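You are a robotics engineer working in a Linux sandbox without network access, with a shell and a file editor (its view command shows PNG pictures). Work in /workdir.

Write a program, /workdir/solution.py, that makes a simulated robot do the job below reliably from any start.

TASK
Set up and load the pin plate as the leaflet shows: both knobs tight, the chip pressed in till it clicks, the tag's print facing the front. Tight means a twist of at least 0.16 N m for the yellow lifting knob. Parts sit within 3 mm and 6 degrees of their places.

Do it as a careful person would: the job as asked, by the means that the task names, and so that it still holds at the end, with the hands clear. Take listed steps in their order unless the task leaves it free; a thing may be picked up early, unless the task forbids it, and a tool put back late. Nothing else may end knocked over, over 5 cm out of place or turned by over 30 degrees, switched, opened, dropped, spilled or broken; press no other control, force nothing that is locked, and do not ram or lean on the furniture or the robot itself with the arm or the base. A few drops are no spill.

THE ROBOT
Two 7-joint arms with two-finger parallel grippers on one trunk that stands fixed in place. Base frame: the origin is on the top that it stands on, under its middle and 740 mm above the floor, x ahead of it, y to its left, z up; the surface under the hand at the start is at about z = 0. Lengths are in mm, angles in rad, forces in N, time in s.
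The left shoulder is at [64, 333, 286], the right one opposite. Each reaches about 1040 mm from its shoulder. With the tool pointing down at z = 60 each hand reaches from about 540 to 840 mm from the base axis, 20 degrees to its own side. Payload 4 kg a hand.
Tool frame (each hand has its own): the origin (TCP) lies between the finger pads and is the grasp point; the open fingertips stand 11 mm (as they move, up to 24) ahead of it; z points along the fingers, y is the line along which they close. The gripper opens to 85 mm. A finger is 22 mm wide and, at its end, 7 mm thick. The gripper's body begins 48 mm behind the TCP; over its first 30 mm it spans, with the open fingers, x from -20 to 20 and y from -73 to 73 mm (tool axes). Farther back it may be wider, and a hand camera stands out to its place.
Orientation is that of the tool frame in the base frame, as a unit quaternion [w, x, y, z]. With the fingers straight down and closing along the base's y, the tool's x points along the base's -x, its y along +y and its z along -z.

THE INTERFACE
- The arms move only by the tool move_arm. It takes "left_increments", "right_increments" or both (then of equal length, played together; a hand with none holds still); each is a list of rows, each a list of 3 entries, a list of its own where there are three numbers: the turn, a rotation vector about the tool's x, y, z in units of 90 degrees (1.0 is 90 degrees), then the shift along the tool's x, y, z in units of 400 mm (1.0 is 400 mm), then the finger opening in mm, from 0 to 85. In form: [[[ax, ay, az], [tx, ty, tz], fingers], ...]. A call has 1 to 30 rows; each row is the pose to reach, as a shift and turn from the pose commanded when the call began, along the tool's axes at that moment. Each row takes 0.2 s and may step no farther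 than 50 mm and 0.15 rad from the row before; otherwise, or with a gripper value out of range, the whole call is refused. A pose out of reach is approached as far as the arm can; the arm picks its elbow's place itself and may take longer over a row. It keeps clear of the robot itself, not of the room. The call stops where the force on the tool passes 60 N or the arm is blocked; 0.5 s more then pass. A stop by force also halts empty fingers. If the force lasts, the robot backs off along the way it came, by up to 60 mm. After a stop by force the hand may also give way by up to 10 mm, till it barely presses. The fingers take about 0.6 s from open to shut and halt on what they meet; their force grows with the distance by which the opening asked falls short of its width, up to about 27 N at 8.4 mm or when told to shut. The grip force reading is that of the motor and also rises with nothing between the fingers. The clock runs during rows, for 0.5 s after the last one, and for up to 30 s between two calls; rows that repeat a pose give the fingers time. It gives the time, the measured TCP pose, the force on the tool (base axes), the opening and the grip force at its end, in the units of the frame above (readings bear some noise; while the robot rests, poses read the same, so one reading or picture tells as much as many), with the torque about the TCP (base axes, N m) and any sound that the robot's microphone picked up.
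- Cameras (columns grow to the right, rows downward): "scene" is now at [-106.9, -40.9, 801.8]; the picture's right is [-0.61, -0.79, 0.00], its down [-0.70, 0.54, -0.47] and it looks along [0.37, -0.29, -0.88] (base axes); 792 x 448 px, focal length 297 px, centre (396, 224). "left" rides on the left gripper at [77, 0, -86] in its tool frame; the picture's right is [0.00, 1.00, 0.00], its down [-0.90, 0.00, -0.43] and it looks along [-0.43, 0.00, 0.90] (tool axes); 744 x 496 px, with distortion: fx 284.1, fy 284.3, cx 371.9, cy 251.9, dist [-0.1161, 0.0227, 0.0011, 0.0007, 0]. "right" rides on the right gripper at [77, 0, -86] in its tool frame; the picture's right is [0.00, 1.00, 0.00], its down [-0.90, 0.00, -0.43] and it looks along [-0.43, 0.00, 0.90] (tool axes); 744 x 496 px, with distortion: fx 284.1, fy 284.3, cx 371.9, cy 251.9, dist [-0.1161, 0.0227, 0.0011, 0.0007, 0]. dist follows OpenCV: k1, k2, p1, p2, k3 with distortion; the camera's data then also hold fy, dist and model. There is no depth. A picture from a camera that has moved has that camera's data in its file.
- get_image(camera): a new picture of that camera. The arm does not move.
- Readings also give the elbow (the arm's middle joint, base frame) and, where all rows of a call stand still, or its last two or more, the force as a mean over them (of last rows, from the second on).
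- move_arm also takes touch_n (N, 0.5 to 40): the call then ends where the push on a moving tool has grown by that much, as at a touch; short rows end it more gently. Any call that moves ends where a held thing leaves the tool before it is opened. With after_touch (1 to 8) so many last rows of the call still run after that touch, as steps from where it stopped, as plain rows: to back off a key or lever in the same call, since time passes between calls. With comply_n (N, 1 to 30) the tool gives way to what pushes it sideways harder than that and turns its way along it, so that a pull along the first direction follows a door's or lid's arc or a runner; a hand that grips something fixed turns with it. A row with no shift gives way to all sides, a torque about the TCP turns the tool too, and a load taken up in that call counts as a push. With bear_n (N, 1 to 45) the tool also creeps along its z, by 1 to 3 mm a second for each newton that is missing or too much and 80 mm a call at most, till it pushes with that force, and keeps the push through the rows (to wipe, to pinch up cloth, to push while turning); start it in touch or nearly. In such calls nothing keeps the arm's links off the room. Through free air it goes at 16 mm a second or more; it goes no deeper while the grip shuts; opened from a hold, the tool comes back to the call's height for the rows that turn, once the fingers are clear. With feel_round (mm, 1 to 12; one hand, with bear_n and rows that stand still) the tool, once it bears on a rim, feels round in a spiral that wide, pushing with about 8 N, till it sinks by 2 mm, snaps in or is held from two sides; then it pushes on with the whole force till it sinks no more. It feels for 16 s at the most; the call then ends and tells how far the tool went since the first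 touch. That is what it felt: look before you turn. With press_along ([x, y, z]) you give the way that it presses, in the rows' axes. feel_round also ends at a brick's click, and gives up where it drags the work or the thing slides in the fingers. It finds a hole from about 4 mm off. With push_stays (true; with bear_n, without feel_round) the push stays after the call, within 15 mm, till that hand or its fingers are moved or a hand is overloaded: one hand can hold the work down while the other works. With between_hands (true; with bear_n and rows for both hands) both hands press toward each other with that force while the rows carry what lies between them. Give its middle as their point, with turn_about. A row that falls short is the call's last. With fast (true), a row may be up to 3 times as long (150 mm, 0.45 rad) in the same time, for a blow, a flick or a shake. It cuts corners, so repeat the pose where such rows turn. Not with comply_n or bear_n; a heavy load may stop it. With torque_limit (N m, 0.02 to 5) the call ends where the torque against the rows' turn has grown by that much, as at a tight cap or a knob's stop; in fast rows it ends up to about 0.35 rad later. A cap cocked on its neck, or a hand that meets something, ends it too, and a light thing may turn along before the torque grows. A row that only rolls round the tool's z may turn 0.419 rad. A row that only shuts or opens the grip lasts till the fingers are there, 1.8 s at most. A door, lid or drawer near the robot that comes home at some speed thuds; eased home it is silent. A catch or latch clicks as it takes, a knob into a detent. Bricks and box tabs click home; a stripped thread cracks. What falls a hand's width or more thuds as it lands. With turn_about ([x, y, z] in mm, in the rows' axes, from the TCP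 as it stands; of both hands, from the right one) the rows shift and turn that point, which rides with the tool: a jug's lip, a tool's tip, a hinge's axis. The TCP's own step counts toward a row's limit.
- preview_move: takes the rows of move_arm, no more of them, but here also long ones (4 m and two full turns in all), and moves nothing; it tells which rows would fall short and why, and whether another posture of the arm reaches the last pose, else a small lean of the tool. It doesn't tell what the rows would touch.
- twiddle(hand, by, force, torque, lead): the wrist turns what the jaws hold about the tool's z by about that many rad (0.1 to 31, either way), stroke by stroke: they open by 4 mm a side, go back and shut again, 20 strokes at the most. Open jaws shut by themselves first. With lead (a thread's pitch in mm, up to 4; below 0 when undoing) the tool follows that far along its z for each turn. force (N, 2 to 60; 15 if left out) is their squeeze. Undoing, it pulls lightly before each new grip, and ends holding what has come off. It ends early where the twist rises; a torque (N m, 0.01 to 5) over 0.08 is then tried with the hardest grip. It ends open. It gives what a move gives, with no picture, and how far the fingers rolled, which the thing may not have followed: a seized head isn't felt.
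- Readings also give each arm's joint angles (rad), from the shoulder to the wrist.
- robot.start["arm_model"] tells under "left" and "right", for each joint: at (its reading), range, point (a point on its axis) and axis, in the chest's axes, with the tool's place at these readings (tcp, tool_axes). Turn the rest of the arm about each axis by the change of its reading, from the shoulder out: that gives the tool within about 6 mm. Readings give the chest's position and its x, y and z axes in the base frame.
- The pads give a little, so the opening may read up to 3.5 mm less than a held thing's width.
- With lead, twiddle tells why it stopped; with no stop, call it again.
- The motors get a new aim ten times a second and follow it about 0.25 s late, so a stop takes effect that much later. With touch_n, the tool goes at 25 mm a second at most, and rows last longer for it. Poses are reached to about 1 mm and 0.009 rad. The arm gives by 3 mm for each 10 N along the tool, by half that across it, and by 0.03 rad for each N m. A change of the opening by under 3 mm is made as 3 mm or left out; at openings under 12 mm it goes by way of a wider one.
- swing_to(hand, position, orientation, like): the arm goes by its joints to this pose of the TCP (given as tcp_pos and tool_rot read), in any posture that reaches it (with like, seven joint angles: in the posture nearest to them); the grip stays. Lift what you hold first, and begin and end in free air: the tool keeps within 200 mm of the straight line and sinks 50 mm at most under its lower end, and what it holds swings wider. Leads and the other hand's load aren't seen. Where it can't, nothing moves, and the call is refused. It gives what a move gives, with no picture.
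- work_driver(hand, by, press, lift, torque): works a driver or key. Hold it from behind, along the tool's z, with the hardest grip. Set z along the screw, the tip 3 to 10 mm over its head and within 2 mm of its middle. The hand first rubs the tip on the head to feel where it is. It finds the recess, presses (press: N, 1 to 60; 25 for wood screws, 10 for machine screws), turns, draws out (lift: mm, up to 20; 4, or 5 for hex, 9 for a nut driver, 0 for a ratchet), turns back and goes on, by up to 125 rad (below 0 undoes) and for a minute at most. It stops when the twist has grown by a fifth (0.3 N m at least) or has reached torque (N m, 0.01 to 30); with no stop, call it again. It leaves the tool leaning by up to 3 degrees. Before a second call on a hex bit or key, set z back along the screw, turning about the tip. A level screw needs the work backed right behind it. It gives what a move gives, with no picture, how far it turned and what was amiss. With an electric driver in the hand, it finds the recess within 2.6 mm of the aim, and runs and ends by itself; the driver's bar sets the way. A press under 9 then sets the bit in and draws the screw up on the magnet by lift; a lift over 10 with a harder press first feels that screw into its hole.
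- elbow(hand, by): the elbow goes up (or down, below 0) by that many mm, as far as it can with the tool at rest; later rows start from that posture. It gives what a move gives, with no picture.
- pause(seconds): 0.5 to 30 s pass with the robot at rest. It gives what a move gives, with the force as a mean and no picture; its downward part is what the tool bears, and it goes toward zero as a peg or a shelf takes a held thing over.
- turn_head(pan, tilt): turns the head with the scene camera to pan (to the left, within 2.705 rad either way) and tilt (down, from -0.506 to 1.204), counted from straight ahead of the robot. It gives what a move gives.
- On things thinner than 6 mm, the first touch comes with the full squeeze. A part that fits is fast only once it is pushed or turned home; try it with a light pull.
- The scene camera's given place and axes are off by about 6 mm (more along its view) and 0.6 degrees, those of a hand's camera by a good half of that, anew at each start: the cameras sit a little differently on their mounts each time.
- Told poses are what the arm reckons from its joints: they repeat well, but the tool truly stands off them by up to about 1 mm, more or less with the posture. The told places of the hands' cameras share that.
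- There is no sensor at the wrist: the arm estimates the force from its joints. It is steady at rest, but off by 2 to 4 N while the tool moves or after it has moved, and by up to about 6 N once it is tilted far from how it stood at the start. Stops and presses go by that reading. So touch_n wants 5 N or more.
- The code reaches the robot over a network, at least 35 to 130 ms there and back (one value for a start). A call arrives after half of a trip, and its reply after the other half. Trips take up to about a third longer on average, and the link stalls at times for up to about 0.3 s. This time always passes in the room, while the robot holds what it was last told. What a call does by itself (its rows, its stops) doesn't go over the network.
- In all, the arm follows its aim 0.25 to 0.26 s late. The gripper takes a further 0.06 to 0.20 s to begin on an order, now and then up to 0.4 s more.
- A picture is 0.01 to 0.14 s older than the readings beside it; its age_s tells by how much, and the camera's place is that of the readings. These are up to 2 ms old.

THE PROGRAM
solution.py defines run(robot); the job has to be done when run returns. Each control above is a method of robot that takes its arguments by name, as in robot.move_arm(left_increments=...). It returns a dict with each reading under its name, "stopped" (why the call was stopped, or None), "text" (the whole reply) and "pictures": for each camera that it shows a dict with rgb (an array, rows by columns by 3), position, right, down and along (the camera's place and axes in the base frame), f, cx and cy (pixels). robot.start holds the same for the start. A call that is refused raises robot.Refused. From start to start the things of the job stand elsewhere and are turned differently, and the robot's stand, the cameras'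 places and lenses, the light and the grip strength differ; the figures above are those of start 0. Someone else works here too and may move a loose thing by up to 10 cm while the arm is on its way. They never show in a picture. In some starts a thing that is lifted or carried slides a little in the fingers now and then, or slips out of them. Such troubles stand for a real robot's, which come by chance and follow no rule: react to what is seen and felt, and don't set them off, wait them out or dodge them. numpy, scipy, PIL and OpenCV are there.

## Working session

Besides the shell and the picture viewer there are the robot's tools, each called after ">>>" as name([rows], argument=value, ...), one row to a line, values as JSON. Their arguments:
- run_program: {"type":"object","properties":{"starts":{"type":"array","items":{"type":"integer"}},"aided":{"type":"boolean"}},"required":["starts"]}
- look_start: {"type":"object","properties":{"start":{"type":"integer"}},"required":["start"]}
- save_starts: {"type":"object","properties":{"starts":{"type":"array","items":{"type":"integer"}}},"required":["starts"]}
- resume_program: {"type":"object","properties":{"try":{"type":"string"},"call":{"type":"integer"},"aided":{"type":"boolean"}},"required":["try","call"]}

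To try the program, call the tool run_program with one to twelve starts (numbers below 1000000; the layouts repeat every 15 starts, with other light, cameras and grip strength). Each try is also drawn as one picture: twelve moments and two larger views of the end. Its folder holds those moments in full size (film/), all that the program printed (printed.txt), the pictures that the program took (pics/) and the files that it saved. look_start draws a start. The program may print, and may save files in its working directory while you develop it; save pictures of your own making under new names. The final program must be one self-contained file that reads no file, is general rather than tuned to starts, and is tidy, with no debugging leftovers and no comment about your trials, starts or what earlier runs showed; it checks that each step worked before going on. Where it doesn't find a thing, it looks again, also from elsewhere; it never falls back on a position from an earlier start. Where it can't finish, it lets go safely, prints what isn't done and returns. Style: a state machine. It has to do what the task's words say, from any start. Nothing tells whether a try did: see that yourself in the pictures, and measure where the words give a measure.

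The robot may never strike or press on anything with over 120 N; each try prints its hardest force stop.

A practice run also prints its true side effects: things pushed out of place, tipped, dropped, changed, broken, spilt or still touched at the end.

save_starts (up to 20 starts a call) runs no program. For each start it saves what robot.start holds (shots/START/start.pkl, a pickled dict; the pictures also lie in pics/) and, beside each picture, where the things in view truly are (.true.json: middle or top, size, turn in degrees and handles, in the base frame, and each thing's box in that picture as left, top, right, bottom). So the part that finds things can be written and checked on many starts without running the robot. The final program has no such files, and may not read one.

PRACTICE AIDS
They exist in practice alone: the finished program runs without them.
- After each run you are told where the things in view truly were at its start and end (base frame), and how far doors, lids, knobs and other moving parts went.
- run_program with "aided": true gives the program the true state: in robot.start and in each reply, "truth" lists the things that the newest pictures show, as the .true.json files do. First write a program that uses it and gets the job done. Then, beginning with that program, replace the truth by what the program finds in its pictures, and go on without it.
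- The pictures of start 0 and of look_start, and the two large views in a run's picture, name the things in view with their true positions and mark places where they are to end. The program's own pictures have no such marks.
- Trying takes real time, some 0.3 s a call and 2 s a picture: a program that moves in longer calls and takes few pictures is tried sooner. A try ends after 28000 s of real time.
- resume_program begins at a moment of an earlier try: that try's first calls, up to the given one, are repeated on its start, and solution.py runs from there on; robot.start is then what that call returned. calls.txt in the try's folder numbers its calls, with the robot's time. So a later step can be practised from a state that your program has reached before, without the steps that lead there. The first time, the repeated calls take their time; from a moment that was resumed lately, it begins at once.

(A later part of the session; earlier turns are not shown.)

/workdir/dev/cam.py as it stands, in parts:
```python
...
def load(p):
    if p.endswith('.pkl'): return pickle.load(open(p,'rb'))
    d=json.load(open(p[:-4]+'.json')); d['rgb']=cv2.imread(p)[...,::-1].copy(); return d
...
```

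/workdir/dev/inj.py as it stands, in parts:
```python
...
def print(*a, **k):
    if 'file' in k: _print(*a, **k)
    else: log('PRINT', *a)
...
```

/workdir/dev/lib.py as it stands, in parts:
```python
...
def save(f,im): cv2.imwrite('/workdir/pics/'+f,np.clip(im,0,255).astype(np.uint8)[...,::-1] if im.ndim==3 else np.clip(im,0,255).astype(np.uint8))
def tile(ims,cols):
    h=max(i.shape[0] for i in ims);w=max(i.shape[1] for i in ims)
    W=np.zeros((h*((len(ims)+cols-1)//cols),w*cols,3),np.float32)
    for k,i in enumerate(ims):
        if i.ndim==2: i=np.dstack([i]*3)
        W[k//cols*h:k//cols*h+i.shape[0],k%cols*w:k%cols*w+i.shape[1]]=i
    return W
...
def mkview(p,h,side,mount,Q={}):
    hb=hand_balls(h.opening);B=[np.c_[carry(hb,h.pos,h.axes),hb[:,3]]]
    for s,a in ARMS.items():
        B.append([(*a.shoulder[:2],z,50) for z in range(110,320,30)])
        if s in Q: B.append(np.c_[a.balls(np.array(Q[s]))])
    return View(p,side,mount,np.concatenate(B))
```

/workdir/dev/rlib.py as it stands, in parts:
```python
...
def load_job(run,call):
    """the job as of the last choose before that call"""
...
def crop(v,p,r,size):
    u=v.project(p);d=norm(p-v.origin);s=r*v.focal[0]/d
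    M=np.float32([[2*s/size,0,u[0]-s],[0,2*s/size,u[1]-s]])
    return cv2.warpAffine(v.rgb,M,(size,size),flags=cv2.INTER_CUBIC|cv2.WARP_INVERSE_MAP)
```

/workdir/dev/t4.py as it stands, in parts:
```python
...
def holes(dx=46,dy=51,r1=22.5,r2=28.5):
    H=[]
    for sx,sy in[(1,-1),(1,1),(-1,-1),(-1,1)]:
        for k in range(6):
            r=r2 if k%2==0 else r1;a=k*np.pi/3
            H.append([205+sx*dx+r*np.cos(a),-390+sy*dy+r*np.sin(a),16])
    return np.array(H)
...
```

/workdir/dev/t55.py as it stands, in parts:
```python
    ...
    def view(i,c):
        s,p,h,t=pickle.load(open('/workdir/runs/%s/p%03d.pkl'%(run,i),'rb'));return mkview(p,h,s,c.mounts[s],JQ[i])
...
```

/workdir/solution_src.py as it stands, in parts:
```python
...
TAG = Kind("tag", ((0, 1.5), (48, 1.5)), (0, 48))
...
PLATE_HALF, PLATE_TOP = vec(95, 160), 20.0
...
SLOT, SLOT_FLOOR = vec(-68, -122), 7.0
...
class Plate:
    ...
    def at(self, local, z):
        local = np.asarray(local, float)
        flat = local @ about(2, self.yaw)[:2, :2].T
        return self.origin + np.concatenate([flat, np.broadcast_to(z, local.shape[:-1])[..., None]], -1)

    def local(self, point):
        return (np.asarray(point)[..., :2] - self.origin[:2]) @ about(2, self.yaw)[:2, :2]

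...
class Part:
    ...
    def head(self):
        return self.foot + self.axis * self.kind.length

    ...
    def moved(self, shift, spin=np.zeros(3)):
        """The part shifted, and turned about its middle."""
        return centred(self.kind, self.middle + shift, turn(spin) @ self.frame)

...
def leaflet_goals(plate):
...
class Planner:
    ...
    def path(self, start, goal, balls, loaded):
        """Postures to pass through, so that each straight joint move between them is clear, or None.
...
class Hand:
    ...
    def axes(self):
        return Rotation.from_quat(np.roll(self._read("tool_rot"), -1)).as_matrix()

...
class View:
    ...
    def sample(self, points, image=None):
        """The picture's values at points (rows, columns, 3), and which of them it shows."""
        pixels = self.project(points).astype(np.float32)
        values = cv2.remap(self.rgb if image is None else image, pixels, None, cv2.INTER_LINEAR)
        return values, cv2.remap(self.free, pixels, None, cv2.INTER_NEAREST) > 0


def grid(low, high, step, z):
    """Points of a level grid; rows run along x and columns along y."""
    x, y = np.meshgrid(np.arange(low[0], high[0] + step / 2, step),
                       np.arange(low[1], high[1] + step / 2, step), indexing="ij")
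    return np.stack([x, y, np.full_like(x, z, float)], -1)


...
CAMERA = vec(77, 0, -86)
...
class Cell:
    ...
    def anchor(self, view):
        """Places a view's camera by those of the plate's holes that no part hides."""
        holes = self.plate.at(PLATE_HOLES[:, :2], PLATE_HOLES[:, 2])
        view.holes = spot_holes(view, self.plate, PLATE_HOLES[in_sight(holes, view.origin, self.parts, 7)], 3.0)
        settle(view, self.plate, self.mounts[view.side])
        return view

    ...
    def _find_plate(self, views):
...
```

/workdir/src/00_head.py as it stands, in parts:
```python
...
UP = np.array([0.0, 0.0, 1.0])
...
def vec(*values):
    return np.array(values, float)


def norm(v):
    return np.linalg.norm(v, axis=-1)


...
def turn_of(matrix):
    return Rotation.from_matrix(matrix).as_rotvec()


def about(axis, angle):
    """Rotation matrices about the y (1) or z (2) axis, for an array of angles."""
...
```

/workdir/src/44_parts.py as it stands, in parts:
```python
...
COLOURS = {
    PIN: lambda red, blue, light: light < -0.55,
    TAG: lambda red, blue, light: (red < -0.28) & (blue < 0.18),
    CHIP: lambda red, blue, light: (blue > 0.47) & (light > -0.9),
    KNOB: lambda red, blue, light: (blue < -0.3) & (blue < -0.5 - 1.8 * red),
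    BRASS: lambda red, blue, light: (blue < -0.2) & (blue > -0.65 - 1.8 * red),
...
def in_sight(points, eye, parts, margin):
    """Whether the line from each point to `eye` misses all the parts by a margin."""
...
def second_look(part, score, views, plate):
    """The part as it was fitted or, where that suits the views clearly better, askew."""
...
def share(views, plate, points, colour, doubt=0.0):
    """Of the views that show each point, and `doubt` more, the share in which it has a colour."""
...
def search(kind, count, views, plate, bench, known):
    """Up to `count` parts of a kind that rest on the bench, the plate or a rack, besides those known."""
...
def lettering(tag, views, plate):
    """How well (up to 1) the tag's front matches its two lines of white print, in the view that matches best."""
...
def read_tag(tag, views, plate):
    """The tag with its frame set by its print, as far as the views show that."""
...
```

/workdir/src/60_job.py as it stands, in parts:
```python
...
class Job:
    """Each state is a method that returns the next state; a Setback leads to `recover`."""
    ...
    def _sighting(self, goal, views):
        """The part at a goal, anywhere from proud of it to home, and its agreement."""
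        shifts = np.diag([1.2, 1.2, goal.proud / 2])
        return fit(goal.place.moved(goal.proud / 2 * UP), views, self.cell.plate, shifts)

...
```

```bash
cd /workdir; cat > dev/plib.py <<'E'
exec(open('/workdir/dev/rlib.py').read())
import json,os
CAMAX=np.array([[0,1,0],[-0.9,0,-0.43],[-0.43,0,0.9]],float).T;CAMAX=Rotation.from_matrix(CAMAX/norm(CAMAX.T)).as_matrix()
def plist(run):
    fs=[os.path.basename(f)[:-4].split('_') for f in glob.glob('/workdir/runs/%s/pics/*.png'%run)]
    return sorted((int(n),s) for n,s in fs if s!='scene' and int(n)>0)
def pload(run,n,s,mount,opening=85):
    p=json.load(open('/workdir/runs/%s/pics/%03d_%s.json'%(run,n,s)));p['rgb']=cv2.imread('/workdir/runs/%s/pics/%03d_%s.png'%(run,n,s))[...,::-1]
    A=np.array([p['right'],p['down'],p['along']]).T;axes=Rotation.from_matrix(A@CAMAX.T).as_matrix()
    h=types.SimpleNamespace(pos=np.array(p['position'])-axes@CAMERA,axes=axes,opening=opening)
    return mkview(p,h,s,mount)
def pjob(run):
    st=pickle.load(open('/workdir/shots/0/start.pkl','rb'))
    J=Job(types.SimpleNamespace(start=st));c=J.cell
    V=[pload(run,n,s,np.zeros(6)) for n,s in plist(run)[:9]]
    c._find_plate(V)
    root=c.hands["right"].arm.root
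    J.goals=sorted(leaflet_goals(c.plate), key=lambda goal: (goal.step, norm(goal.place.foot - root)))
    return J
E
cat > dev/t80.py <<'E'
exec(open('/workdir/dev/plib.py').read())
run='036_start100';J=pjob(run);c=J.cell;print(c.plate,c.mounts)
L=plist(run)
for n,s in L:
    if 590<n<900: print(n,s[0],np.round(json.load(open('/workdir/runs/%s/pics/%03d_%s.json'%(run,n,s)))['position']),end='; ')
print()
c.parts=[g.place for g in J.goals if g.step<3]
ids=[(n,s) for n,s in L if 795<=n<=814];print(ids)
V=[c.anchor(pload(run,n,s,c.mounts[s])) for n,s in ids]
g=[g for g in J.goals if g.place.kind is TAG][0]
others=[p for p in c.parts if p is not g.place]
W=[v for v in V if in_sight(g.place.head,v.origin,others,3)];print(len(W))
part,score=J._sighting(g,W);print(part.middle-g.place.middle,score)
print('col',share(W, c.plate, part.head[None, None] - 3 * UP, COLOURS[part.kind]).max())
p2=second_look(part,score,W,c.plate);print(p2.middle-g.place.middle,p2.tilt)
p3=read_tag(p2,W,c.plate);print(p3.frame,turn_of(p3.frame.T@g.place.frame))
turns = [about(2, a) @ about(0, b) for a in (0, np.pi) for b in np.arange(4) * np.pi / 2]
print([round(lettering(p2.moved(np.zeros(3), p2.frame @ turn_of(t)),W,c.plate),2) for t in turns])
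save('t80.png',tile([crop(v,g.place.middle,45,300) for v in V],5))
E
OPENBLAS_NUM_THREADS=1 python3 dev/t80.py
```

```text
Plate(origin=array([ 199.45, -391.38,   -0.4 ]), yaw=np.float64(-0.001219796194115519)) {'right': array([-1.58, -2.59,  5.1 , -0.  , -0.  ,  0.  ]), 'left': array([ 0.33, -0.59, -6.67,  0.  , -0.  , -0.  ])}
598 r [ 130. -628.  168.]; 604 l [ 234. -222.  207.]; 606 l [ 233. -220.  138.]; 613 l [ 186. -264.  207.]; 627 l [ 186. -264.  207.]; 632 r [  44. -695.  201.]; 634 r [  44. -695.  149.]; 642 r [ 265. -560.  200.]; 653 r [ 161. -589.  201.]; 657 r [ 253. -468.  191.]; 758 r [  80. -661.  400.]; 760 r [  49. -571.  380.]; 762 r [ 339. -401.  330.]; 764 r [ 350. -230.  330.]; 766 r [ 329. -481.  250.]; 769 r [ 289. -700.  390.]; 773 l [ 130. -111.  380.]; 775 l [ 230. -280.  300.]; 777 l [310. -60. 390.]; 781 r [ 129. -611.  196.]; 783 r [ 130. -609.  156.]; 790 r [ 131. -631.  160.]; 803 r [ 129. -628.  167.]; 806 r [  80. -661.  400.]; 808 r [  50. -570.  380.]; 810 r [ 339. -401.  330.]; 812 r [ 350. -231.  330.]; 814 r [ 329. -481.  250.]; 816 r [ 289. -701.  390.]; 820 l [ 130. -110.  380.]; 822 l [ 230. -281.  300.]; 824 l [310. -60. 390.]; 828 r [ 130. -611.  196.]; 830 r [ 128. -609.  156.]; 838 r [ 131. -631.  160.]; 850 r [ 130. -628.  166.]; 853 r [  80. -661.  400.]; 855 r [  49. -571.  380.]; 857 r [ 339. -401.  330.]; 859 r [ 349. -230.  330.]; 861 r [ 329. -481.  250.]; 863 r [ 289. -701.  390.]; 867 l [ 131. -111.  380.]; 869 l [ 229. -280.  300.]; 871 l [310. -60. 390.]; 876 r [ 130. -612.  197.]; 878 r [ 129. -609.  156.]; 885 r [ 131. -631.  161.]; 897 r [ 130. -630.  166.]; 
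[(803, 'right'), (806, 'right'), (808, 'right'), (810, 'right'), (812, 'right'), (814, 'right')]
6
[-1.27  0.08  0.  ] 0.44164226868654677
col 1.0
[-1.17  1.6   4.78] 0.2864279916901517
[[ 1.    0.01  0.01]
 [-0.01  0.96  0.28]
 [-0.   -0.28  0.96]] [ 0.29 -0.    0.01]
[np.float64(0.92), np.float64(0.17), 0.0, 0.0, 0.0, 0.0, 0.0, 0.0]
```

```bash
cd /workdir; sed -i 's/795<=n<=814/806<=n<=824/' dev/t80.py; cat >> dev/t80.py <<'E'
ims=[]
for n,s in L:
    if n in (598,781,783,790,803,828,830,838,850,876):
        ims.append(crop(pload(run,n,s,c.mounts[s]),g.place.middle,45,300))
save('t80b.png',tile(ims,5))
E
OPENBLAS_NUM_THREADS=1 python3 dev/t80.py | tail -9
```

```text
[(806, 'right'), (808, 'right'), (810, 'right'), (812, 'right'), (814, 'right'), (816, 'right'), (820, 'left'), (822, 'left'), (824, 'left')]
9
[-1.06  0.05  0.  ] 0.4015479203877204
col 1.0
[-0.57  1.92  5.43] 0.279799624317101
[[ 1.    0.01  0.01]
 [-0.01  0.96  0.28]
 [-0.   -0.28  0.96]] [ 0.28 -0.01  0.01]
[np.float64(0.93), 0.0, 0.0, 0.0, 0.0, 0.0, 0.0, 0.0]
```

View /workdir/pics/t80.png

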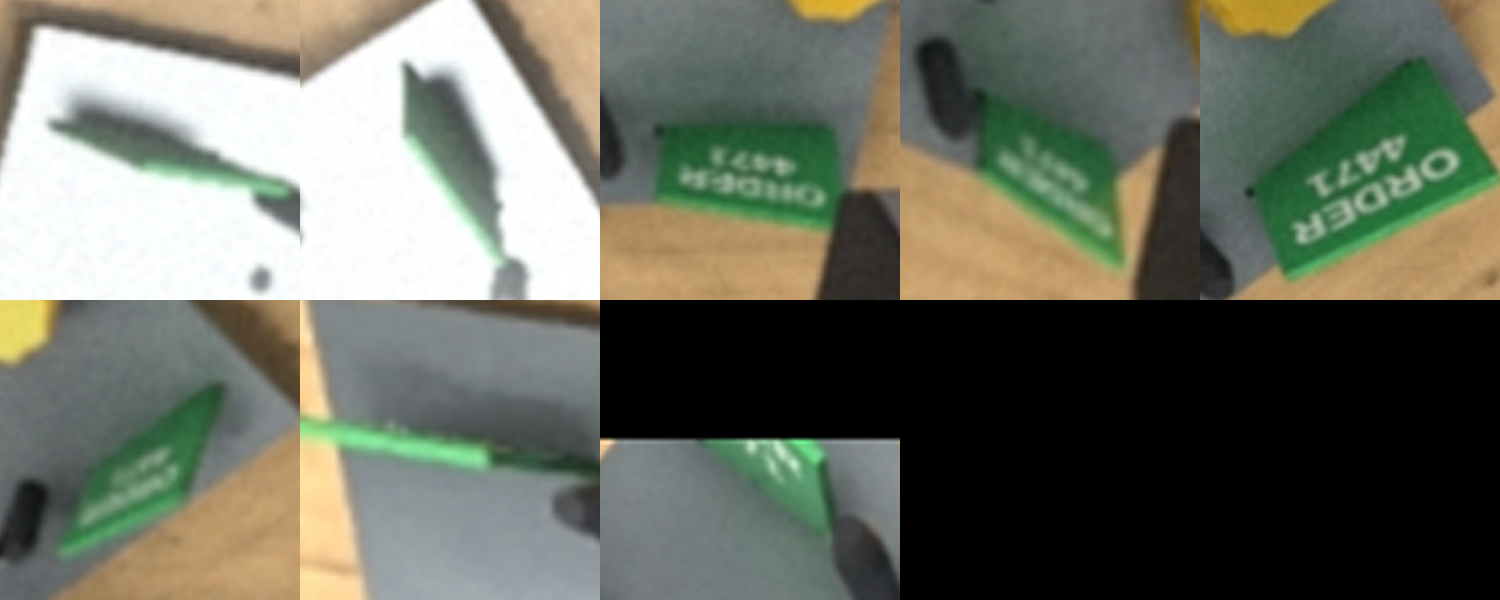

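View /workdir/pics/t80b.png

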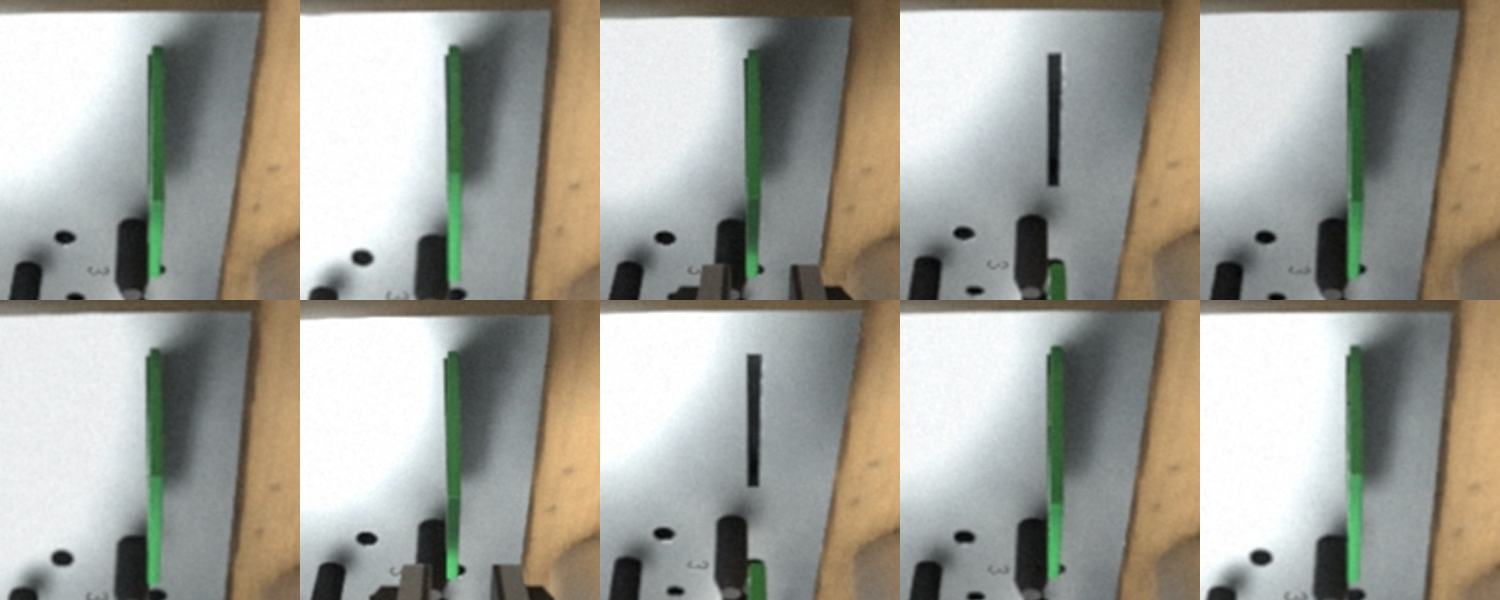

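```bash
cd /workdir; cat > dev/t81.py <<'E'
exec(open('/workdir/dev/plib.py').read())
run='036_start100';J=pjob(run);c=J.cell
c.parts=[g.place for g in J.goals if g.step<3]
ims=[]
for n in (790,838,885):
    v=c.anchor(pload(run,n,'right',c.mounts['right'],3))
    P=c.plate.at(grid(SLOT-(8,34),SLOT+(8,34),0.1,0)[...,:2],PLATE_TOP)
    im=v.sample(P)[0];g=im.mean(-1)
    row=g[75:86].mean(0);col=g[:,300:380].mean(1)
    for prof,h in ((row,34),(col,8)):
        d=np.gradient(gaussian_filter(prof,2));print(n,len(v.holes[0]),'%.2f %.2f'%(d[:len(d)//2].argmin()*.1-h,(len(d)//2+d[len(d)//2:].argmax())*.1-h))
    ims.append(im)
save('t81.png',tile(ims,1))
E
OPENBLAS_NUM_THREADS=1 python3 dev/t81.py
for f in runs/03[35]_*/log.txt runs/026_*/log.txt; do [ -f $f ] && awk -v f=$f '/^FETCH/{on=($2=="tag")} on&&/^FETCH/{print f,$0} on&&/^SEAT/{s=1} /^RELEASE|^RECOVER/{s=0} on&&s&&/touch_n|bear_n/{print substr($0,1,150)}' $f; done | cut -c1-220 | head -150
```

```text
790 2 -24.40 25.80
790 2 -3.00 0.60
838 2 -24.40 26.70
838 2 -3.00 0.70
885 2 -24.50 26.60
885 2 -3.10 0.90
runs/033_start82/log.txt FETCH tag [ 170.9 -649.1   27. ]->[ 133.1 -511.    31. ] right c1.6 open15 pick(l-22 h-90) place(l-22 h-90) foot[14. -0. 40.]
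    442 t786 move_ r 22 {'touch_n': 8.0} pos [ 132.9 -513.2   62.5] F [ 0.6 -0.4  0.3] T [ 0.   -0.03  0.15] op 3.2 gf 24.1 q [-1.34  0.54 -0.01  2.29
    448 t795 move_ r 2 {'bear_n': 12, 'feel_round': 4} pos [ 131.7 -513.9   49.7] F [ 0.3 -1.1  2.3] T [-0.09 -0.15  0.01] op 3.2 gf 24.3 q [-1.34  0.
runs/033_start83/log.txt FETCH tag [ 170.3 -749.    26.9]->[ 132.2 -611.    30.9] right c0.9 open15 pick(l0 h-90) place(l0 h-90) foot[ 0. -0. 40.]
    317 t574 move_ r 22 {'touch_n': 8.0} pos [ 132.2 -611.    46.8] F [-0.9  0.   1. ] T [-0.07  0.02 -0.01] op 3.2 gf 36.6 q [-1.31  0.49  0.02  2.36
runs/033_start84/log.txt FETCH tag [ 169.5 -749.5   26.9]->[ 131.6 -611.5   30.9] right c0.9 open15 pick(l0 h-90) place(l0 h-90) foot[ 0. -0. 40.]
    472 t878 move_ r 22 {'touch_n': 8.0} pos [ 132.1 -611.8   46.8] F [-1.9 -0.2 -1.2] T [-0.07 -0.2   0.04] op 3.1 gf 21.4 q [-1.29  0.49  0.05  2.35
runs/033_start85/log.txt FETCH tag [ 170.8 -649.7   26.9]->[ 132.7 -511.7   30.9] right c1.6 open15 pick(l-22 h-90) place(l-22 h-90) foot[14. -0. 40.]
    459 t804 move_ r 22 {'touch_n': 8.0} pos [ 132.8 -513.7   62.1] F [ 0.5 -0.1 -1. ] T [-0.08  0.08  0.3 ] op 3.2 gf 21.0 q [-1.33  0.54  0.    2.29
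    465 t814 move_ r 2 {'bear_n': 12, 'feel_round': 4} pos [ 131.6 -513.2   49.1] F [0.3 1.2 0.2] T [-0.15  0.24  0.2 ] op 3.2 gf 21.5 q [-1.35  0.58 
runs/033_start86/log.txt FETCH tag [ 170.9 -650.4   27.1]->[ 133.1 -512.3   31.1] right c1.6 open15 pick(l-22 h-90) place(l-22 h-90) foot[14. -0. 40.]
    430 t758 move_ r 22 {'touch_n': 8.0} pos [ 132.6 -514.9   49.4] F [-0.7 -1.2  1.1] T [ 0.15 -0.12 -0.07] op 3.2 gf 20.6 q [-1.33  0.58  0.01  2.3 
runs/033_start87/log.txt FETCH tag [ 169.2 -650.9   26.9]->[ 131.4 -512.9   30.9] right c1.6 open15 pick(l-22 h-90) place(l-22 h-90) foot[14. -0. 40.]
    439 t803 move_ r 22 {'touch_n': 8.0} pos [ 131.6 -514.8   49.4] F [-0.2 -0.1  0.4] T [ 0.08 -0.25  0.08] op 3.2 gf 39.7 q [-1.35  0.58 -0.01  2.3 
runs/033_start88/log.txt FETCH tag [ 171.2 -650.3   26.9]->[ 133.3 -512.3   30.9] right c1.6 open15 pick(l-22 h-90) place(l-22 h-90) foot[14. -0. 40.]
    522 t1024 move_ r 22 {'touch_n': 8.0} pos [ 133.1 -514.3   62.8] F [1.2 1.4 2.3] T [-0.17  0.31  0.06] op 3.1 gf 22.2 q [-1.33  0.54  0.01  2.29 -
    528 t1033 move_ r 2 {'bear_n': 12, 'feel_round': 4} pos [ 131.7 -513.9   49.4] F [0.8 0.7 1.4] T [-0.02  0.2   0.15] op 3.1 gf 22.1 q [-1.34  0.57
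runs/033_start89/log.txt FETCH tag [ 170.4 -648.8   26.7]->[ 132.4 -510.8   30.7] right c1.7 open15 pick(l-11 h-90) place(l-11 h-90) foot[ 8. -0. 41.]
    450 t827 move_ r 22 {'touch_n': 8.0} pos [ 132.3 -510.5   48.5] F [-1.3 -0.9 -0.7] T [ 0.04 -0.12  0.03] op 3.2 gf 30.0 q [-1.27  0.47  0.02  2.48
runs/033_start90/log.txt FETCH tag [ 170.8 -650.3   26.7]->[ 132.8 -512.3   30.7] right c1.6 open15 pick(l-22 h-90) place(l-22 h-90) foot[14. -0. 40.]
    409 t746 move_ r 22 {'touch_n': 8.0} pos [ 132.8 -514.3   61.5] F [ 1.3  0.2 -0.3] T [0.08 0.21 0.25] op 3.3 gf 27.2 q [-1.34  0.54 -0.    2.29 -0
    415 t755 move_ r 2 {'bear_n': 12, 'feel_round': 4} pos [ 132.3 -513.8   48.9] F [0.8 2.1 1.7] T [-0.23  0.24  0.25] op 3.3 gf 27.2 q [-1.34  0.58 
runs/033_start91/log.txt FETCH tag [ 169.8 -700.7   26.9]->[ 131.8 -562.7   30.9] right c1.2 open15 pick(l-11 h-90) place(l-11 h-90) foot[ 8. -0. 41.]
    341 t634 move_ r 22 {'touch_n': 8.0} pos [ 131.4 -562.9   53.9] F [-1.6 -1.2  0.5] T [ 0.31 -0.27 -0.02] op 3.1 gf 34.3 q [-1.32  0.5   0.02  2.32
runs/033_start92/log.txt FETCH tag [ 170.4 -651.1   26.9]->[ 132.6 -513.1   30.9] right c1.6 open15 pick(l-22 h-90) place(l-22 h-90) foot[14. -0. 40.]
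    483 t874 move_ r 22 {'touch_n': 8.0} pos [ 132.1 -515.9   49. ] F [-1.1  1.1  1.2] T [-0.14 -0.37  0.09] op 3.1 gf 39.0 q [-1.35  0.58 -0.01  2.29
runs/033_start95/log.txt FETCH tag [ 169.2 -649.    26.9]->[ 131.3 -511.    30.9] right c1.7 open15 pick(l-22 h-90) place(l-22 h-90) foot[14. -0. 40.]
    480 t930 move_ r 22 {'touch_n': 8.0} pos [ 131.3 -512.9   61.2] F [ 0.8  1.6 -1.5] T [-0.03  0.08 -0.09] op 3.2 gf 31.8 q [-1.32  0.54  0.03  2.3 
    486 t940 move_ r 2 {'bear_n': 12, 'feel_round': 4} pos [ 131.8 -512.1   48.9] F [-0.8  0.4  2.1] T [-0.11 -0.19  0.13] op 3.2 gf 32.6 q [-1.32  0.
runs/035_start51/log.txt FETCH tag [ 169.7 -650.8   26.9]->[ 131.8 -512.8   30.9] right c1.6 open15 pick(l-22 h-90) place(l-22 h-90) foot[14. -0. 40.]
runs/035_start51/log.txt FETCH tag [ 123.5 -630.7    1.4]L->[ 169.7 -650.8   26.9] RELAY right c4.0 open62 pick(l-45 h-174) place(l45 h180) foot[-20.  -0.  50.]
    592 t1184 move_ r 23 {'touch_n': 8.0} pos [ 190.7 -651.1   65.9] F [0.2 1.7 3.3] T [-0.35 -0.2   0.05] op 50.1 gf 39.7 q [-0.69  0.87  0.08  1.76 
    598 t1194 move_ r 2 {'bear_n': 12, 'feel_round': 4} pos [ 194.4 -650.    52.3] F [0.1 0.7 2.3] T [-0.13 -0.01  0.04] op 50.1 gf 39.3 q [-0.66  0.9
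runs/035_start51/log.txt FETCH tag [ 169.8 -650.4   26.9]->[ 131.8 -512.8   30.9] right c2.2 open15 pick(l22 h90) place(l22 h90) foot[-14.  -0.  40.]
    616 t1219 move_ r 22 {'touch_n': 8.0} pos [ 130.7 -515.6   62.1] F [ 0.2 -0.3  1.2] T [-0.14 -0.22 -0.05] op 3.3 gf 35.2 q [-0.66  0.73  0.99  2.3
    622 t1228 move_ r 2 {'bear_n': 12, 'feel_round': 4} pos [ 132.  -515.6   49. ] F [-0.3  0.4  1.7] T [-0.05 -0.18  0.  ] op 3.3 gf 34.8 q [-0.67  0
runs/035_start60/log.txt FETCH tag [ 171.  -649.    26.9]->[ 133.  -511.    30.9] right c1.6 open15 pick(l-22 h-90) place(l-22 h-90) foot[14. -0. 40.]
runs/035_start60/log.txt FETCH tag [ 140.7 -536.1   43.9]->[ 133.  -511.    30.9] right c2.4 open15 pick(l22 h90) place(l22 h90) foot[-14.  -0.  40.]
    711 t1443 move_ r 24 {'touch_n': 8.0} pos [ 132.6 -513.9   49.1] F [ 0.6  2.7 -1.6] T [-0.11  0.25 -0.16] op 3.3 gf 34.5 q [-1.71  0.65 -0.51  2.2
runs/035_start62/log.txt FETCH tag [ 171.2 -650.    26.9]->[ 133.1 -512.    30.9] right c1.6 open15 pick(l-22 h-90) place(l-22 h-90) foot[14. -0. 40.]
runs/035_start62/log.txt FETCH tag [ 147.6 -624.3   23.9]->[ 133.1 -512.    30.9] right c2.5 open15 pick(l22 h90) place(l22 h90) foot[-14.  -0.  40.]
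    592 t1237 move_ r 22 {'touch_n': 8.0} pos [ 132.2 -514.3   65.2] F [-2.5  1.7  1.9] T [-0.25 -0.32  0.  ] op 3.2 gf 27.3 q [-1.74  0.6  -0.54  2.2
    598 t1247 move_ r 2 {'bear_n': 12, 'feel_round': 4} pos [ 131.2 -514.1   53. ] F [-1.8  1.2  1.8] T [-0.29 -0.29  0.01] op 3.2 gf 27.6 q [-1.73  0
runs/035_start62/log.txt FETCH tag [ 132.2 -511.9   30.9]L->[226.    6.    1.4] RELAY lying right c4.2 open60 pick(l-34 h0) place(l56 h180) foot[ -9. -24.  22.]
    715 t1527 move_ r 24 {'touch_n': 8.0} pos [239.7   6.3  21.1] F [-3.  -0.5  1.9] T [ 0.02 -0.22  0.03] op 48.0 gf 32.2 q [ 0.48  1.18 -0.31  1.42 
runs/035_start62/log.txt FETCH tag [228.7   5.5   1.4]L->[ 171.2 -650.    26.9] RELAY right c4.4 open62 pick(l34 h-90) place(l-56 h0) foot[26. -0. 44.]
    735 t1563 move_ r 23 {'touch_n': 8.0} pos [ 192.9 -650.    50. ] F [-4.6  1.6  2.6] T [-0.13 -0.42  0.22] op 49.9 gf 31.6 q [-0.68  1.03  0.02  1.
runs/035_start62/log.txt FETCH tag [ 169.3 -650.8   26.9]->[ 133.1 -512.    30.9] right c2.4 open15 pick(l22 h87) place(l22 h90) foot[-14.  -0.  40.]
    772 t1621 move_ r 22 {'touch_n': 8.0} pos [ 132.4 -515.1   61.8] F [-2.1  0.9  3.1] T [-0.44 -0.31 -0.11] op 3.2 gf 27.0 q [-1.74  0.62 -0.54  2.2
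    778 t1631 move_ r 2 {'bear_n': 12, 'feel_round': 4} pos [ 132.8 -514.    48.6] F [-2.7  1.5  2. ] T [-0.35 -0.19 -0.09] op 3.2 gf 27.0 q [-1.7   0
runs/035_start65/log.txt FETCH tag [ 170.1 -650.5   27.6]->[ 132.4 -512.4   31.6] right c1.6 open15 pick(l-22 h-90) place(l-22 h-90) foot[14. -0. 40.]
    516 t986 move_ r 22 {'touch_n': 8.0} pos [ 132.3 -514.5   69.1] F [0.1 1.5 1.6] T [-0.18  0.1   0.02] op 3.2 gf 24.9 q [-1.33  0.52  0.02  2.29 -0
runs/035_start67/log.txt FETCH tag [ 170.7 -650.1   26.8]->[ 132.8 -512.1   30.8] right c1.6 open15 pick(l-22 h-90) place(l-22 h-90) foot[14. -0. 40.]
    588 t1144 move_ r 22 {'touch_n': 8.0} pos [ 132.5 -514.4   61. ] F [0.6 0.7 0.6] T [-0.29  0.18  0.  ] op 3.2 gf 21.6 q [-1.34  0.54 -0.    2.29 -
    594 t1155 move_ r 2 {'bear_n': 12, 'feel_round': 4} pos [ 130.9 -515.2   48.8] F [ 3.4 -0.1  0.6] T [0.14 0.11 0.21] op 3.2 gf 21.3 q [-1.37  0.58
runs/035_start69/log.txt FETCH tag [ 170.3 -748.6   27.2]->[ 132.1 -610.6   31.2] right c0.9 open15 pick(l0 h-90) place(l0 h-90) foot[ 0. -0. 40.]
    627 t1272 move_ r 22 {'touch_n': 8.0} pos [ 132.1 -611.1   47.1] F [-1.   0.6  1.7] T [-0.19 -0.17  0.24] op 3.2 gf 30.5 q [-1.29  0.49  0.04  2.3
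runs/035_start70/log.txt FETCH tag [ 169.2 -649.7   27.5]->[ 131.5 -511.6   31.5] right c1.6 open15 pick(l-22 h-90) place(l-22 h-90) foot[14. -0. 40.]
    536 t1032 move_ r 22 {'touch_n': 8.0} pos [ 131.7 -513.9   49.8] F [ 2.   0.6 -0.4] T [0.14 0.44 0.22] op 3.2 gf 34.4 q [-1.33  0.57  0.02  2.3  -
runs/035_start71/log.txt FETCH tag [ 170.1 -650.6   26.5]->[ 132.1 -512.6   30.5] right c1.6 open15 pick(l-22 h-90) place(l-22 h-90) foot[14. -0. 40.]
runs/035_start71/log.txt FETCH tag [ 137.1 -533.5   43.5]->[ 132.1 -512.6   30.5] right c2.4 open15 pick(l22 h90) place(l22 h90) foot[-14.  -0.  40.]
    790 t1780 move_ r 24 {'touch_n': 8.0} pos [ 132.3 -514.4   49.1] F [1.5 2.  4.5] T [-0.4   0.33  0.29] op 3.2 gf 39.9 q [-1.72  0.65 -0.52  2.29  
runs/035_start72/log.txt FETCH tag [ 171.3 -649.8   26.8]->[ 133.3 -511.7   30.8] right c1.6 open15 pick(l-22 h-90) place(l-22 h-90) foot[14. -0. 40.]
runs/035_start72/log.txt FETCH tag [ 132.8 -586.8    1.3]L->[156.  -18.    1.3] RELAY lying right c3.9 open60 pick(l-22 h-90) place(l-22 h90) foot[ 10. -24.  20.]
    564 t1160 move_ r 24 {'touch_n': 8.0} pos [155.9 -19.2  24. ] F [0.5 0.8 0.6] T [-0.47 -0.03 -0.03] op 48.0 gf 27.6 q [ 1.33  0.77 -0.02  1.89  0.
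runs/035_start72/log.txt FETCH tag [157.  -17.1   1.3]L->[ 171.3 -649.8   26.8] RELAY right c3.0 open62 pick(l34 h180) place(l-56 h-0) foot[26. -0. 44.]
    587 t1196 move_ r 23 {'touch_n': 8.0} pos [ 193.7 -649.6   63.5] F [-1.9  0.6  0.3] T [-0.27 -0.24 -0.03] op 50.0 gf 27.9 q [-0.68  1.01  0.02  1.
    593 t1205 move_ r 2 {'bear_n': 12, 'feel_round': 4} pos [ 192.8 -650.    49.9] F [-1.2  0.9 -1.3] T [-0.51  0.04  0.03] op 50.0 gf 27.2 q [-0.67  
runs/035_start72/log.txt FETCH tag [ 170.5 -650.    26.8]->[ 133.3 -511.7   30.8] right c2.3 open15 pick(l22 h94) place(l22 h90) foot[-14.  -0.  40.]
    612 t1235 move_ r 22 {'touch_n': 8.0} pos [ 133.6 -514.5   61.8] F [ 1.4 -0.4  1.6] T [-0.34 -0.12  0.34] op 3.2 gf 23.1 q [-1.73  0.61 -0.54  2.2
    618 t1244 move_ r 2 {'bear_n': 12, 'feel_round': 4} pos [ 132.3 -514.5   48.5] F [ 0.   0.2 -0.8] T [ 0.04 -0.35 -0.02] op 3.2 gf 23.0 q [-1.72  0
runs/035_start74/log.txt FETCH tag [ 169.  -649.8   27.1]->[ 131.2 -511.8   31.1] right c1.7 open15 pick(l-11 h-90) place(l-11 h-90) foot[ 8. -0. 41.]
runs/035_start74/log.txt FETCH tag [ 143.4 -655.8   24.1]->[ 131.2 -511.8   31.1] right c3.0 open15 pick(l22 h89) place(l22 h90) foot[-14.  -0.  40.]
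    633 t1248 move_ r 22 {'touch_n': 8.0} pos [ 131.6 -514.    49.7] F [-0.9 -0.4  2.4] T [-0.27 -0.45 -0.14] op 3.2 gf 27.7 q [-1.72  0.65 -0.51  2.2
runs/035_start74/log.txt FETCH tag [ 131.  -511.8   31.1]U->[ 354.  -288.     1.6] RELAY lying right c8.1 open56 pick(l-56 h-0) place(l34 h-90) foot[-10.  -0.  20.]
    818 t1559 move_ r 24 {'touch_n': 8.0} pos [ 354.1 -261.4   24.7] F [-1.   0.5  1.2] T [-0.05 -0.37  0.03] op 50.0 gf 33.1 q [ 1.02  0.83  0.48  2.
runs/035_start74/log.txt FETCH tag [ 354.5 -288.1    1.6]L->[ 169.  -649.8   27.1] RELAY right c3.8 open62 pick(l56 h90) place(l-34 h-0) foot[10. -0. 50.]
    844 t1604 move_ r 23 {'touch_n': 8.0} pos [ 188.6 -650.3   63.5] F [-1.6  0.7  2. ] T [-0.03 -0.27 -0.04] op 50.0 gf 32.8 q [-0.8   0.74  0.03  1.
    850 t1611 move_ r 2 {'bear_n': 12, 'feel_round': 4} pos [ 189.6 -650.    50.5] F [-2.5  1.   2.7] T [-0.08 -0.45 -0.19] op 50.0 gf 33.0 q [-0.79  
runs/035_start74/log.txt FETCH tag [ 168.7 -650.2   27.1]->[ 131.2 -511.8   31.1] right c2.4 open15 pick(l11 h89) place(l11 h90) foot[-8. -0. 41.]
    868 t1640 move_ r 22 {'touch_n': 8.0} pos [ 131.8 -511.7   48.9] F [-1.5  1.3  1.5] T [-0.07 -0.14 -0.22] op 3.2 gf 28.2 q [-1.71  0.55 -0.56  2.4
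runs/026_start70/log.txt FETCH tag [ 169.2 -649.7   27.3]->[ 131.4 -511.7   31.3] right c1.6 open15 pick(l-22 h-90) place(l-22 h-90) foot[14. -0. 40.]
    418 t731 move_ r 22 {'touch_n': 8.0} pos [ 131.6 -513.8   49.9] F [0.6 1.6 1.3] T [-0.02  0.23  0.19] op 3.2 gf 34.1 q [-1.33  0.57  0.02  2.3  -0
runs/026_start71/log.txt FETCH tag [ 169.9 -650.7   26.5]->[ 132.  -512.7   30.5] right c1.6 open15 pick(l-22 h-90) place(l-22 h-90) foot[14. -0. 40.]
    523 t1001 move_ r 22 {'touch_n': 8.0} pos [ 132.  -514.7   48.7] F [0.8 1.4 5. ] T [-0.4   0.12  0.37] op 3.2 gf 40.0 q [-1.33  0.58  0.01  2.3  -
runs/026_start72/log.txt FETCH tag [ 171.4 -649.8   26.9]->[ 133.4 -511.8   30.9] right c1.6 open15 pick(l-22 h-90) place(l-22 h-90) foot[14. -0. 40.]
    414 t741 move_ r 22 {'touch_n': 8.0} pos [ 133.2 -514.1   61.9] F [ 2.2 -2.1  2.6] T [-0.07  0.19  0.36] op 3.2 gf 23.2 q [-1.32  0.54  0.02  2.29
    420 t750 move_ r 2 {'bear_n': 12, 'feel_round': 4} pos [ 132.9 -513.6   49.2] F [-0.4  0.5  1.1] T [-0.14 -0.33 -0.03] op 3.2 gf 23.1 q [-1.31  0.
runs/026_start73/log.txt FETCH tag [ 171.  -649.5   26.8]->[ 133.  -511.5   30.8] right c1.6 open15 pick(l-22 h-90) place(l-22 h-90) foot[14. -0. 40.]
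    427 t744 move_ r 22 {'touch_n': 8.0} pos [ 132.4 -514.1   49.2] F [ 0.3  0.4 -1.8] T [0.21 0.17 0.18] op 3.1 gf 20.1 q [-1.33  0.58  0.01  2.3  -0
runs/026_start74/log.txt FETCH tag [ 168.9 -649.8   27.1]->[ 131.1 -511.8   31.1] right c1.7 open15 pick(l-11 h-90) place(l-11 h-90) foot[ 8. -0. 41.]
    458 t791 move_ r 22 {'touch_n': 8.0} pos [ 131.5 -512.    61. ] F [0.4 0.  1.3] T [ 0.05 -0.05 -0.21] op 3.2 gf 28.0 q [-1.25  0.43  0.04  2.46 -0
    464 t803 move_ r 2 {'bear_n': 12, 'feel_round': 4} pos [ 132.6 -511.1   49.2] F [-0.4 -1.1  2.2] T [ 0.16  0.14 -0.11] op 3.2 gf 27.7 q [-1.23  0.
runs/026_start75/log.txt FETCH tag [ 169.  -650.8   26.7]->[ 131.2 -512.8   30.7] right c1.6 open15 pick(l-22 h-90) place(l-22 h-90) foot[14. -0. 40.]
    408 t731 move_ r 22 {'touch_n': 8.0} pos [ 131.5 -514.4   62.4] F [-3.  -1.7 -0.8] T [ 0.26 -0.31 -0.24] op 3.1 gf 27.1 q [-1.31  0.53  0.04  2.3 
    414 t754 move_ r 2 {'bear_n': 12, 'feel_round': 4} pos [ 131.2 -514.2   49.3] F [-0.4  1.4  9.7] T [ 0.24 -0.11 -0.11] op 3.1 gf 27.4 q [-1.32  0.
runs/026_start76/log.txt FETCH tag [ 169.5 -700.5   27.2]->[ 131.4 -562.5   31.2] right c1.2 open15 pick(l-11 h-90) place(l-11 h-90) foot[ 8. -0. 41.]
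    340 t621 move_ r 22 {'touch_n': 8.0} pos [ 131.5 -562.9   49.4] F [-1.   0.6  1.7] T [-0.07 -0.07 -0.02] op 3.1 gf 21.3 q [-1.32  0.51  0.01  2.32
runs/026_start77/log.txt FETCH tag [ 170.  -649.7   27. ]->[ 131.9 -511.7   31. ] right c1.6 open15 pick(l-22 h-90) place(l-22 h-90) foot[14. -0. 40.]
    411 t703 move_ r 22 {'touch_n': 8.0} pos [ 131.7 -513.7   49.5] F [0.5 1.1 0.9] T [ 0.11  0.03 -0.25] op 3.1 gf 23.6 q [-1.35  0.57 -0.01  2.3  -0
runs/026_start78/log.txt FETCH tag [ 169.4 -648.6   26.9]->[ 131.6 -510.6   30.9] right c1.7 open15 pick(l-22 h-90) place(l-22 h-90) foot[14. -0. 40.]
    432 t730 move_ r 22 {'touch_n': 8.0} pos [ 131.6 -512.8   49.4] F [-2.  -0.7  0. ] T [-0.05 -0.14  0.  ] op 3.2 gf 19.9 q [-1.33  0.57  0.02  2.31
runs/026_start79/log.txt FETCH tag [ 170.6 -650.1   26.7]->[ 132.8 -512.    30.7] right c1.6 open15 pick(l-22 h-90) place(l-22 h-90) foot[14. -0. 40.]
    417 t741 move_ r 22 {'touch_n': 8.0} pos [ 132.5 -514.1   60.9] F [1.  1.1 0.4] T [-0.06 -0.02  0.02] op 3.2 gf 23.2 q [-1.35  0.54 -0.    2.3  -0
    423 t753 move_ r 2 {'bear_n': 12, 'feel_round': 4} pos [ 130.7 -513.9   48.4] F [ 3.1  0.7 -0.6] T [-0.14  0.09 -0.03] op 3.2 gf 23.1 q [-1.37  0.
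runs/026_start80/log.txt FETCH tag [ 170.3 -648.8   26.6]->[ 132.3 -510.8   30.6] right c1.7 open15 pick(l-22 h-90) place(l-22 h-90) foot[14. -0. 40.]
    453 t798 move_ r 22 {'touch_n': 8.0} pos [ 132.  -513.1   49. ] F [-0.6  1.2  1.9] T [-0.1  0.   0.1] op 3.2 gf 18.1 q [-1.35  0.58 -0.01  2.31 -0
runs/026_start81/log.txt FETCH tag [ 169.7 -649.4   27. ]->[ 131.6 -511.4   31. ] right c1.7 open15 pick(l-22 h-90) place(l-22 h-90) foot[14. -0. 40.]
    502 t950 move_ r 22 {'touch_n': 8.0} pos [ 131.9 -513.8   64.9] F [-0.1  0.2 -0.5] T [ 0.11 -0.18  0.27] op 3.3 gf 33.9 q [-1.35  0.53 -0.01  2.29
```

```bash
cd /workdir; cat > dev/t82.py <<'E'
exec(open('/workdir/dev/rlib.py').read())
import os
def nums(s): return np.array([float(x) for x in s.split()])
def slot_offset(view,plate):
    step=0.2
    pts=grid(SLOT-(6,31),SLOT+(6,31),step,0.0)[...,:2]
    values,shown=view.sample(plate.at(pts,PLATE_TOP))
    return values
ims=[]
for f in sorted(glob.glob('/workdir/runs/03[35]_*/log.txt')+glob.glob('/workdir/runs/026_*/log.txt')):
    run=f.split('/')[-2];L=open(f).read().split('\n')
    for i,l in enumerate(L):
        if l.startswith('FETCH tag') and 'RELAY' not in l:
            j=next(k for k in range(i+1,len(L)) if L[k].startswith(('SEAT','RECOVER')))
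            if L[j][0]!='S': continue
            e=next(k for k in range(j+1,len(L)) if L[k][0]!=' ')
            m=re.match(r'\s+(\d+) t\d+ picture (\d+)',L[j+1]);call,pic=int(m[1]),int(m[2])
            b=nums(re.search(r'bias \[([^\]]*)',L[j+2])[1])
            P=[nums(re.search(r'pos \[([^\]]*)',x)[1]) for x in L[j+3:e] if 'touch_n' in x or 'bear_n' in x]
            top=nums(re.search(r'pos \[([^\]]*)',L[j+3])[1])
            J=load_job(run,call);c=J.cell
            s,p,h,t=pickle.load(open('/workdir/runs/%s/p%03d.pkl'%(run,pic),'rb'))
            v=mkview(p,h,s,c.mounts[s]);im=slot_offset(v,c.plate)
            g=im.mean(-1);near=int(np.sign(c.plate.local(v.origin)[1]-SLOT[1]))
            gg=g[:,::-near] 
            col=gg[:,45:100].mean(1);d=np.gradient(gaussian_filter(col,2));x0,x1=d.argmin(),d.argmax()
            row=gg[(x0+x1)//2-4:(x0+x1)//2+5].mean(0);d=np.gradient(gaussian_filter(row,2));y=(d[:60].argmin()*.2-31+25.55)*-near
            off=vec((x0+x1)*.1-6,y)
            nh=len(c.anchor(v).holes[0])
            print(len(ims),run,re.search(r'place\(([^)]*)',l)[1],'holes',nh,'bias',b,'slot',off,'w %.1f'%((x1-x0)*.2),'slot-bias',off-b[:2],'felt' if len(P)>1 else 'in  ',(P[-1]-top)[:2],P[-1][2])
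            ims.append(im)
save('t82.png',tile(ims,4))
E
OPENBLAS_NUM_THREADS=1 python3 dev/t82.py
```

```text
0 026_start70 l-22 h-90 holes 3 bias [ 0.  0. -0.] slot [-0.4  -0.05] w 4.0 slot-bias [-0.4  -0.05] in   [ 0.4 -0.2] 49.9
1 026_start71 l-22 h-90 holes 3 bias [ 0.  0. -0.] slot [0.   0.35] w 4.0 slot-bias [0.   0.35] in   [0.  0.7] 48.7
2 026_start72 l-22 h-90 holes 3 bias [ 0.  0. -0.] slot [-0.1   0.55] w 3.8 slot-bias [-0.1   0.55] felt [-0.5  0.9] 49.2
3 026_start73 l-22 h-90 holes 3 bias [ 0.  0. -0.] slot [-0.1  -0.05] w 3.8 slot-bias [-0.1  -0.05] in   [-1.1 -0.2] 49.2
4 026_start74 l-11 h-90 holes 3 bias [ 0. -0. -0.] slot [-0.4   0.15] w 4.4 slot-bias [-0.4   0.15] felt [1.9 0.6] 49.2
5 026_start75 l-22 h-90 holes 3 bias [ 0. -0.  0.] slot [-0.2   0.15] w 4.0 slot-bias [-0.2   0.15] felt [0.  1.5] 49.3
6 026_start76 l-11 h-90 holes 3 bias [ 0.  0. -0.] slot [0.   0.15] w 4.0 slot-bias [0.   0.15] in   [-0.1  0.2] 49.4
7 026_start77 l-22 h-90 holes 3 bias [0. 0. 0.] slot [-0.5   0.35] w 3.8 slot-bias [-0.5   0.35] in   [-0.3  0.5] 49.5
8 026_start78 l-22 h-90 holes 3 bias [ 0.  0. -0.] slot [0.3  0.15] w 3.8 slot-bias [0.3  0.15] in   [-0.1 -0.1] 49.4
9 026_start79 l-22 h-90 holes 3 bias [ 0. -0.  0.] slot [-0.2  -0.05] w 4.0 slot-bias [-0.2  -0.05] felt [-2.4  0.1] 48.4
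10 026_start80 l-22 h-90 holes 3 bias [ 0. -0.  0.] slot [0.2  0.95] w 4.0 slot-bias [0.2  0.95] in   [0.  0.2] 49.0
11 026_start81 l-22 h-90 holes 3 bias [ 0.  0. -0.] slot [0.2  0.15] w 4.0 slot-bias [0.2  0.15] in   [ 0.3 -0.1] 64.9
12 033_start82 l-22 h-90 holes 3 bias [0. 0. 0.] slot [0.4  0.15] w 3.6 slot-bias [0.4  0.15] felt [-1.2 -0.5] 49.7
13 033_start83 l0 h-90 holes 1 bias [0. 0. 0.] slot [-0.7   0.55] w 4.2 slot-bias [-0.7   0.55] in   [0.4 0.3] 46.8
14 033_start84 l0 h-90 holes 2 bias [0. 0. 0.] slot [-0.3  -0.05] w 3.8 slot-bias [-0.3  -0.05] in   [0. 0.] 46.8
15 033_start85 l-22 h-90 holes 3 bias [ 0. -0.  0.] slot [0.2  0.35] w 3.6 slot-bias [0.2  0.35] felt [-1.   0.6] 49.1
16 033_start86 l-22 h-90 holes 3 bias [0. 0. 0.] slot [ 0.2  -0.25] w 4.0 slot-bias [ 0.2  -0.25] in   [-0.4  0.1] 49.4
17 033_start87 l-22 h-90 holes 3 bias [ 0. -0.  0.] slot [-0.2   0.15] w 4.0 slot-bias [-0.2   0.15] in   [-0.1  0.4] 49.4
18 033_start88 l-22 h-90 holes 3 bias [ 0.  0. -0.] slot [0.1  0.15] w 3.8 slot-bias [0.1  0.15] felt [-1.9  0.4] 49.4
19 033_start89 l-11 h-90 holes 3 bias [ 0.  0. -0.] slot [-0.1  -0.05] w 3.8 slot-bias [-0.1  -0.05] in   [-0.3  0.2] 48.5
20 033_start90 l-22 h-90 holes 3 bias [0. 0. 0.] slot [-0.2  -0.45] w 4.0 slot-bias [-0.2  -0.45] felt [-0.4  0.7] 48.9
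21 033_start91 l-11 h-90 holes 3 bias [0. 0. 0.] slot [-0.4   0.35] w 4.0 slot-bias [-0.4   0.35] in   [-0.2 -0.1] 53.9
22 033_start92 l-22 h-90 holes 3 bias [0. 0. 0.] slot [-0.8  -0.25] w 4.0 slot-bias [-0.8  -0.25] in   [-0.3  0. ] 49.0
23 033_start95 l-22 h-90 holes 3 bias [ 0.  0. -0.] slot [-0.1   0.55] w 4.2 slot-bias [-0.1   0.55] felt [0.8 1.7] 48.9
24 035_start51 l22 h90 holes 10 bias [-0.57 -0.24 -0.5 ] slot [ 0.1  -0.75] w 5.4 slot-bias [ 0.67 -0.51] felt [0.6 0.2] 49.0
25 035_start60 l22 h90 holes 11 bias [ 0.29 -0.58  0.45] slot [ 1.6  -0.75] w 1.6 slot-bias [ 1.31 -0.17] in   [-1.   0.5] 49.1
26 035_start62 l22 h90 holes 11 bias [-0.61 -0.13 -0.68] slot [-1.4  -0.35] w 2.8 slot-bias [-0.79 -0.22] felt [-1.   0.4] 53.0
27 035_start62 l22 h90 holes 11 bias [-0.42 -0.83 -0.4 ] slot [-0.3  -0.95] w 3.8 slot-bias [ 0.12 -0.12] felt [0.5 1. ] 48.6
28 035_start65 l-22 h-90 holes 3 bias [0. 0. 0.] slot [-0.3  -0.05] w 4.2 slot-bias [-0.3  -0.05] in   [0.1 0.2] 69.1
29 035_start67 l-22 h-90 holes 3 bias [ 0. -0.  0.] slot [-0.2   0.15] w 3.6 slot-bias [-0.2   0.15] felt [-1.8 -0.4] 48.8
30 035_start69 l0 h-90 holes 2 bias [0. 0. 0.] slot [-0.1   0.55] w 3.8 slot-bias [-0.1   0.55] in   [ 0.  -0.1] 47.1
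31 035_start70 l-22 h-90 holes 3 bias [ 0.  0. -0.] slot [-0.4  -0.05] w 4.0 slot-bias [-0.4  -0.05] in   [0.  0.1] 49.8
32 035_start71 l22 h90 holes 11 bias [0.23 0.14 0.28] slot [0.1  0.05] w 4.6 slot-bias [-0.13 -0.09] in   [0.7 0.4] 49.1
33 035_start72 l22 h90 holes 11 bias [ 0.18 -0.56 -0.33] slot [ 0.3  -1.15] w 4.2 slot-bias [ 0.12 -0.59] felt [-1.2 -0.4] 48.5
34 035_start74 l22 h90 holes 10 bias [0.08 0.32 0.76] slot [0.   0.25] w 4.4 slot-bias [-0.08 -0.07] in   [0.8 0.4] 49.7
35 035_start74 l11 h90 holes 7 bias [0.32 0.43 0.48] slot [0.3  0.05] w 4.2 slot-bias [-0.02 -0.38] in   [0.6 0.1] 48.9
```

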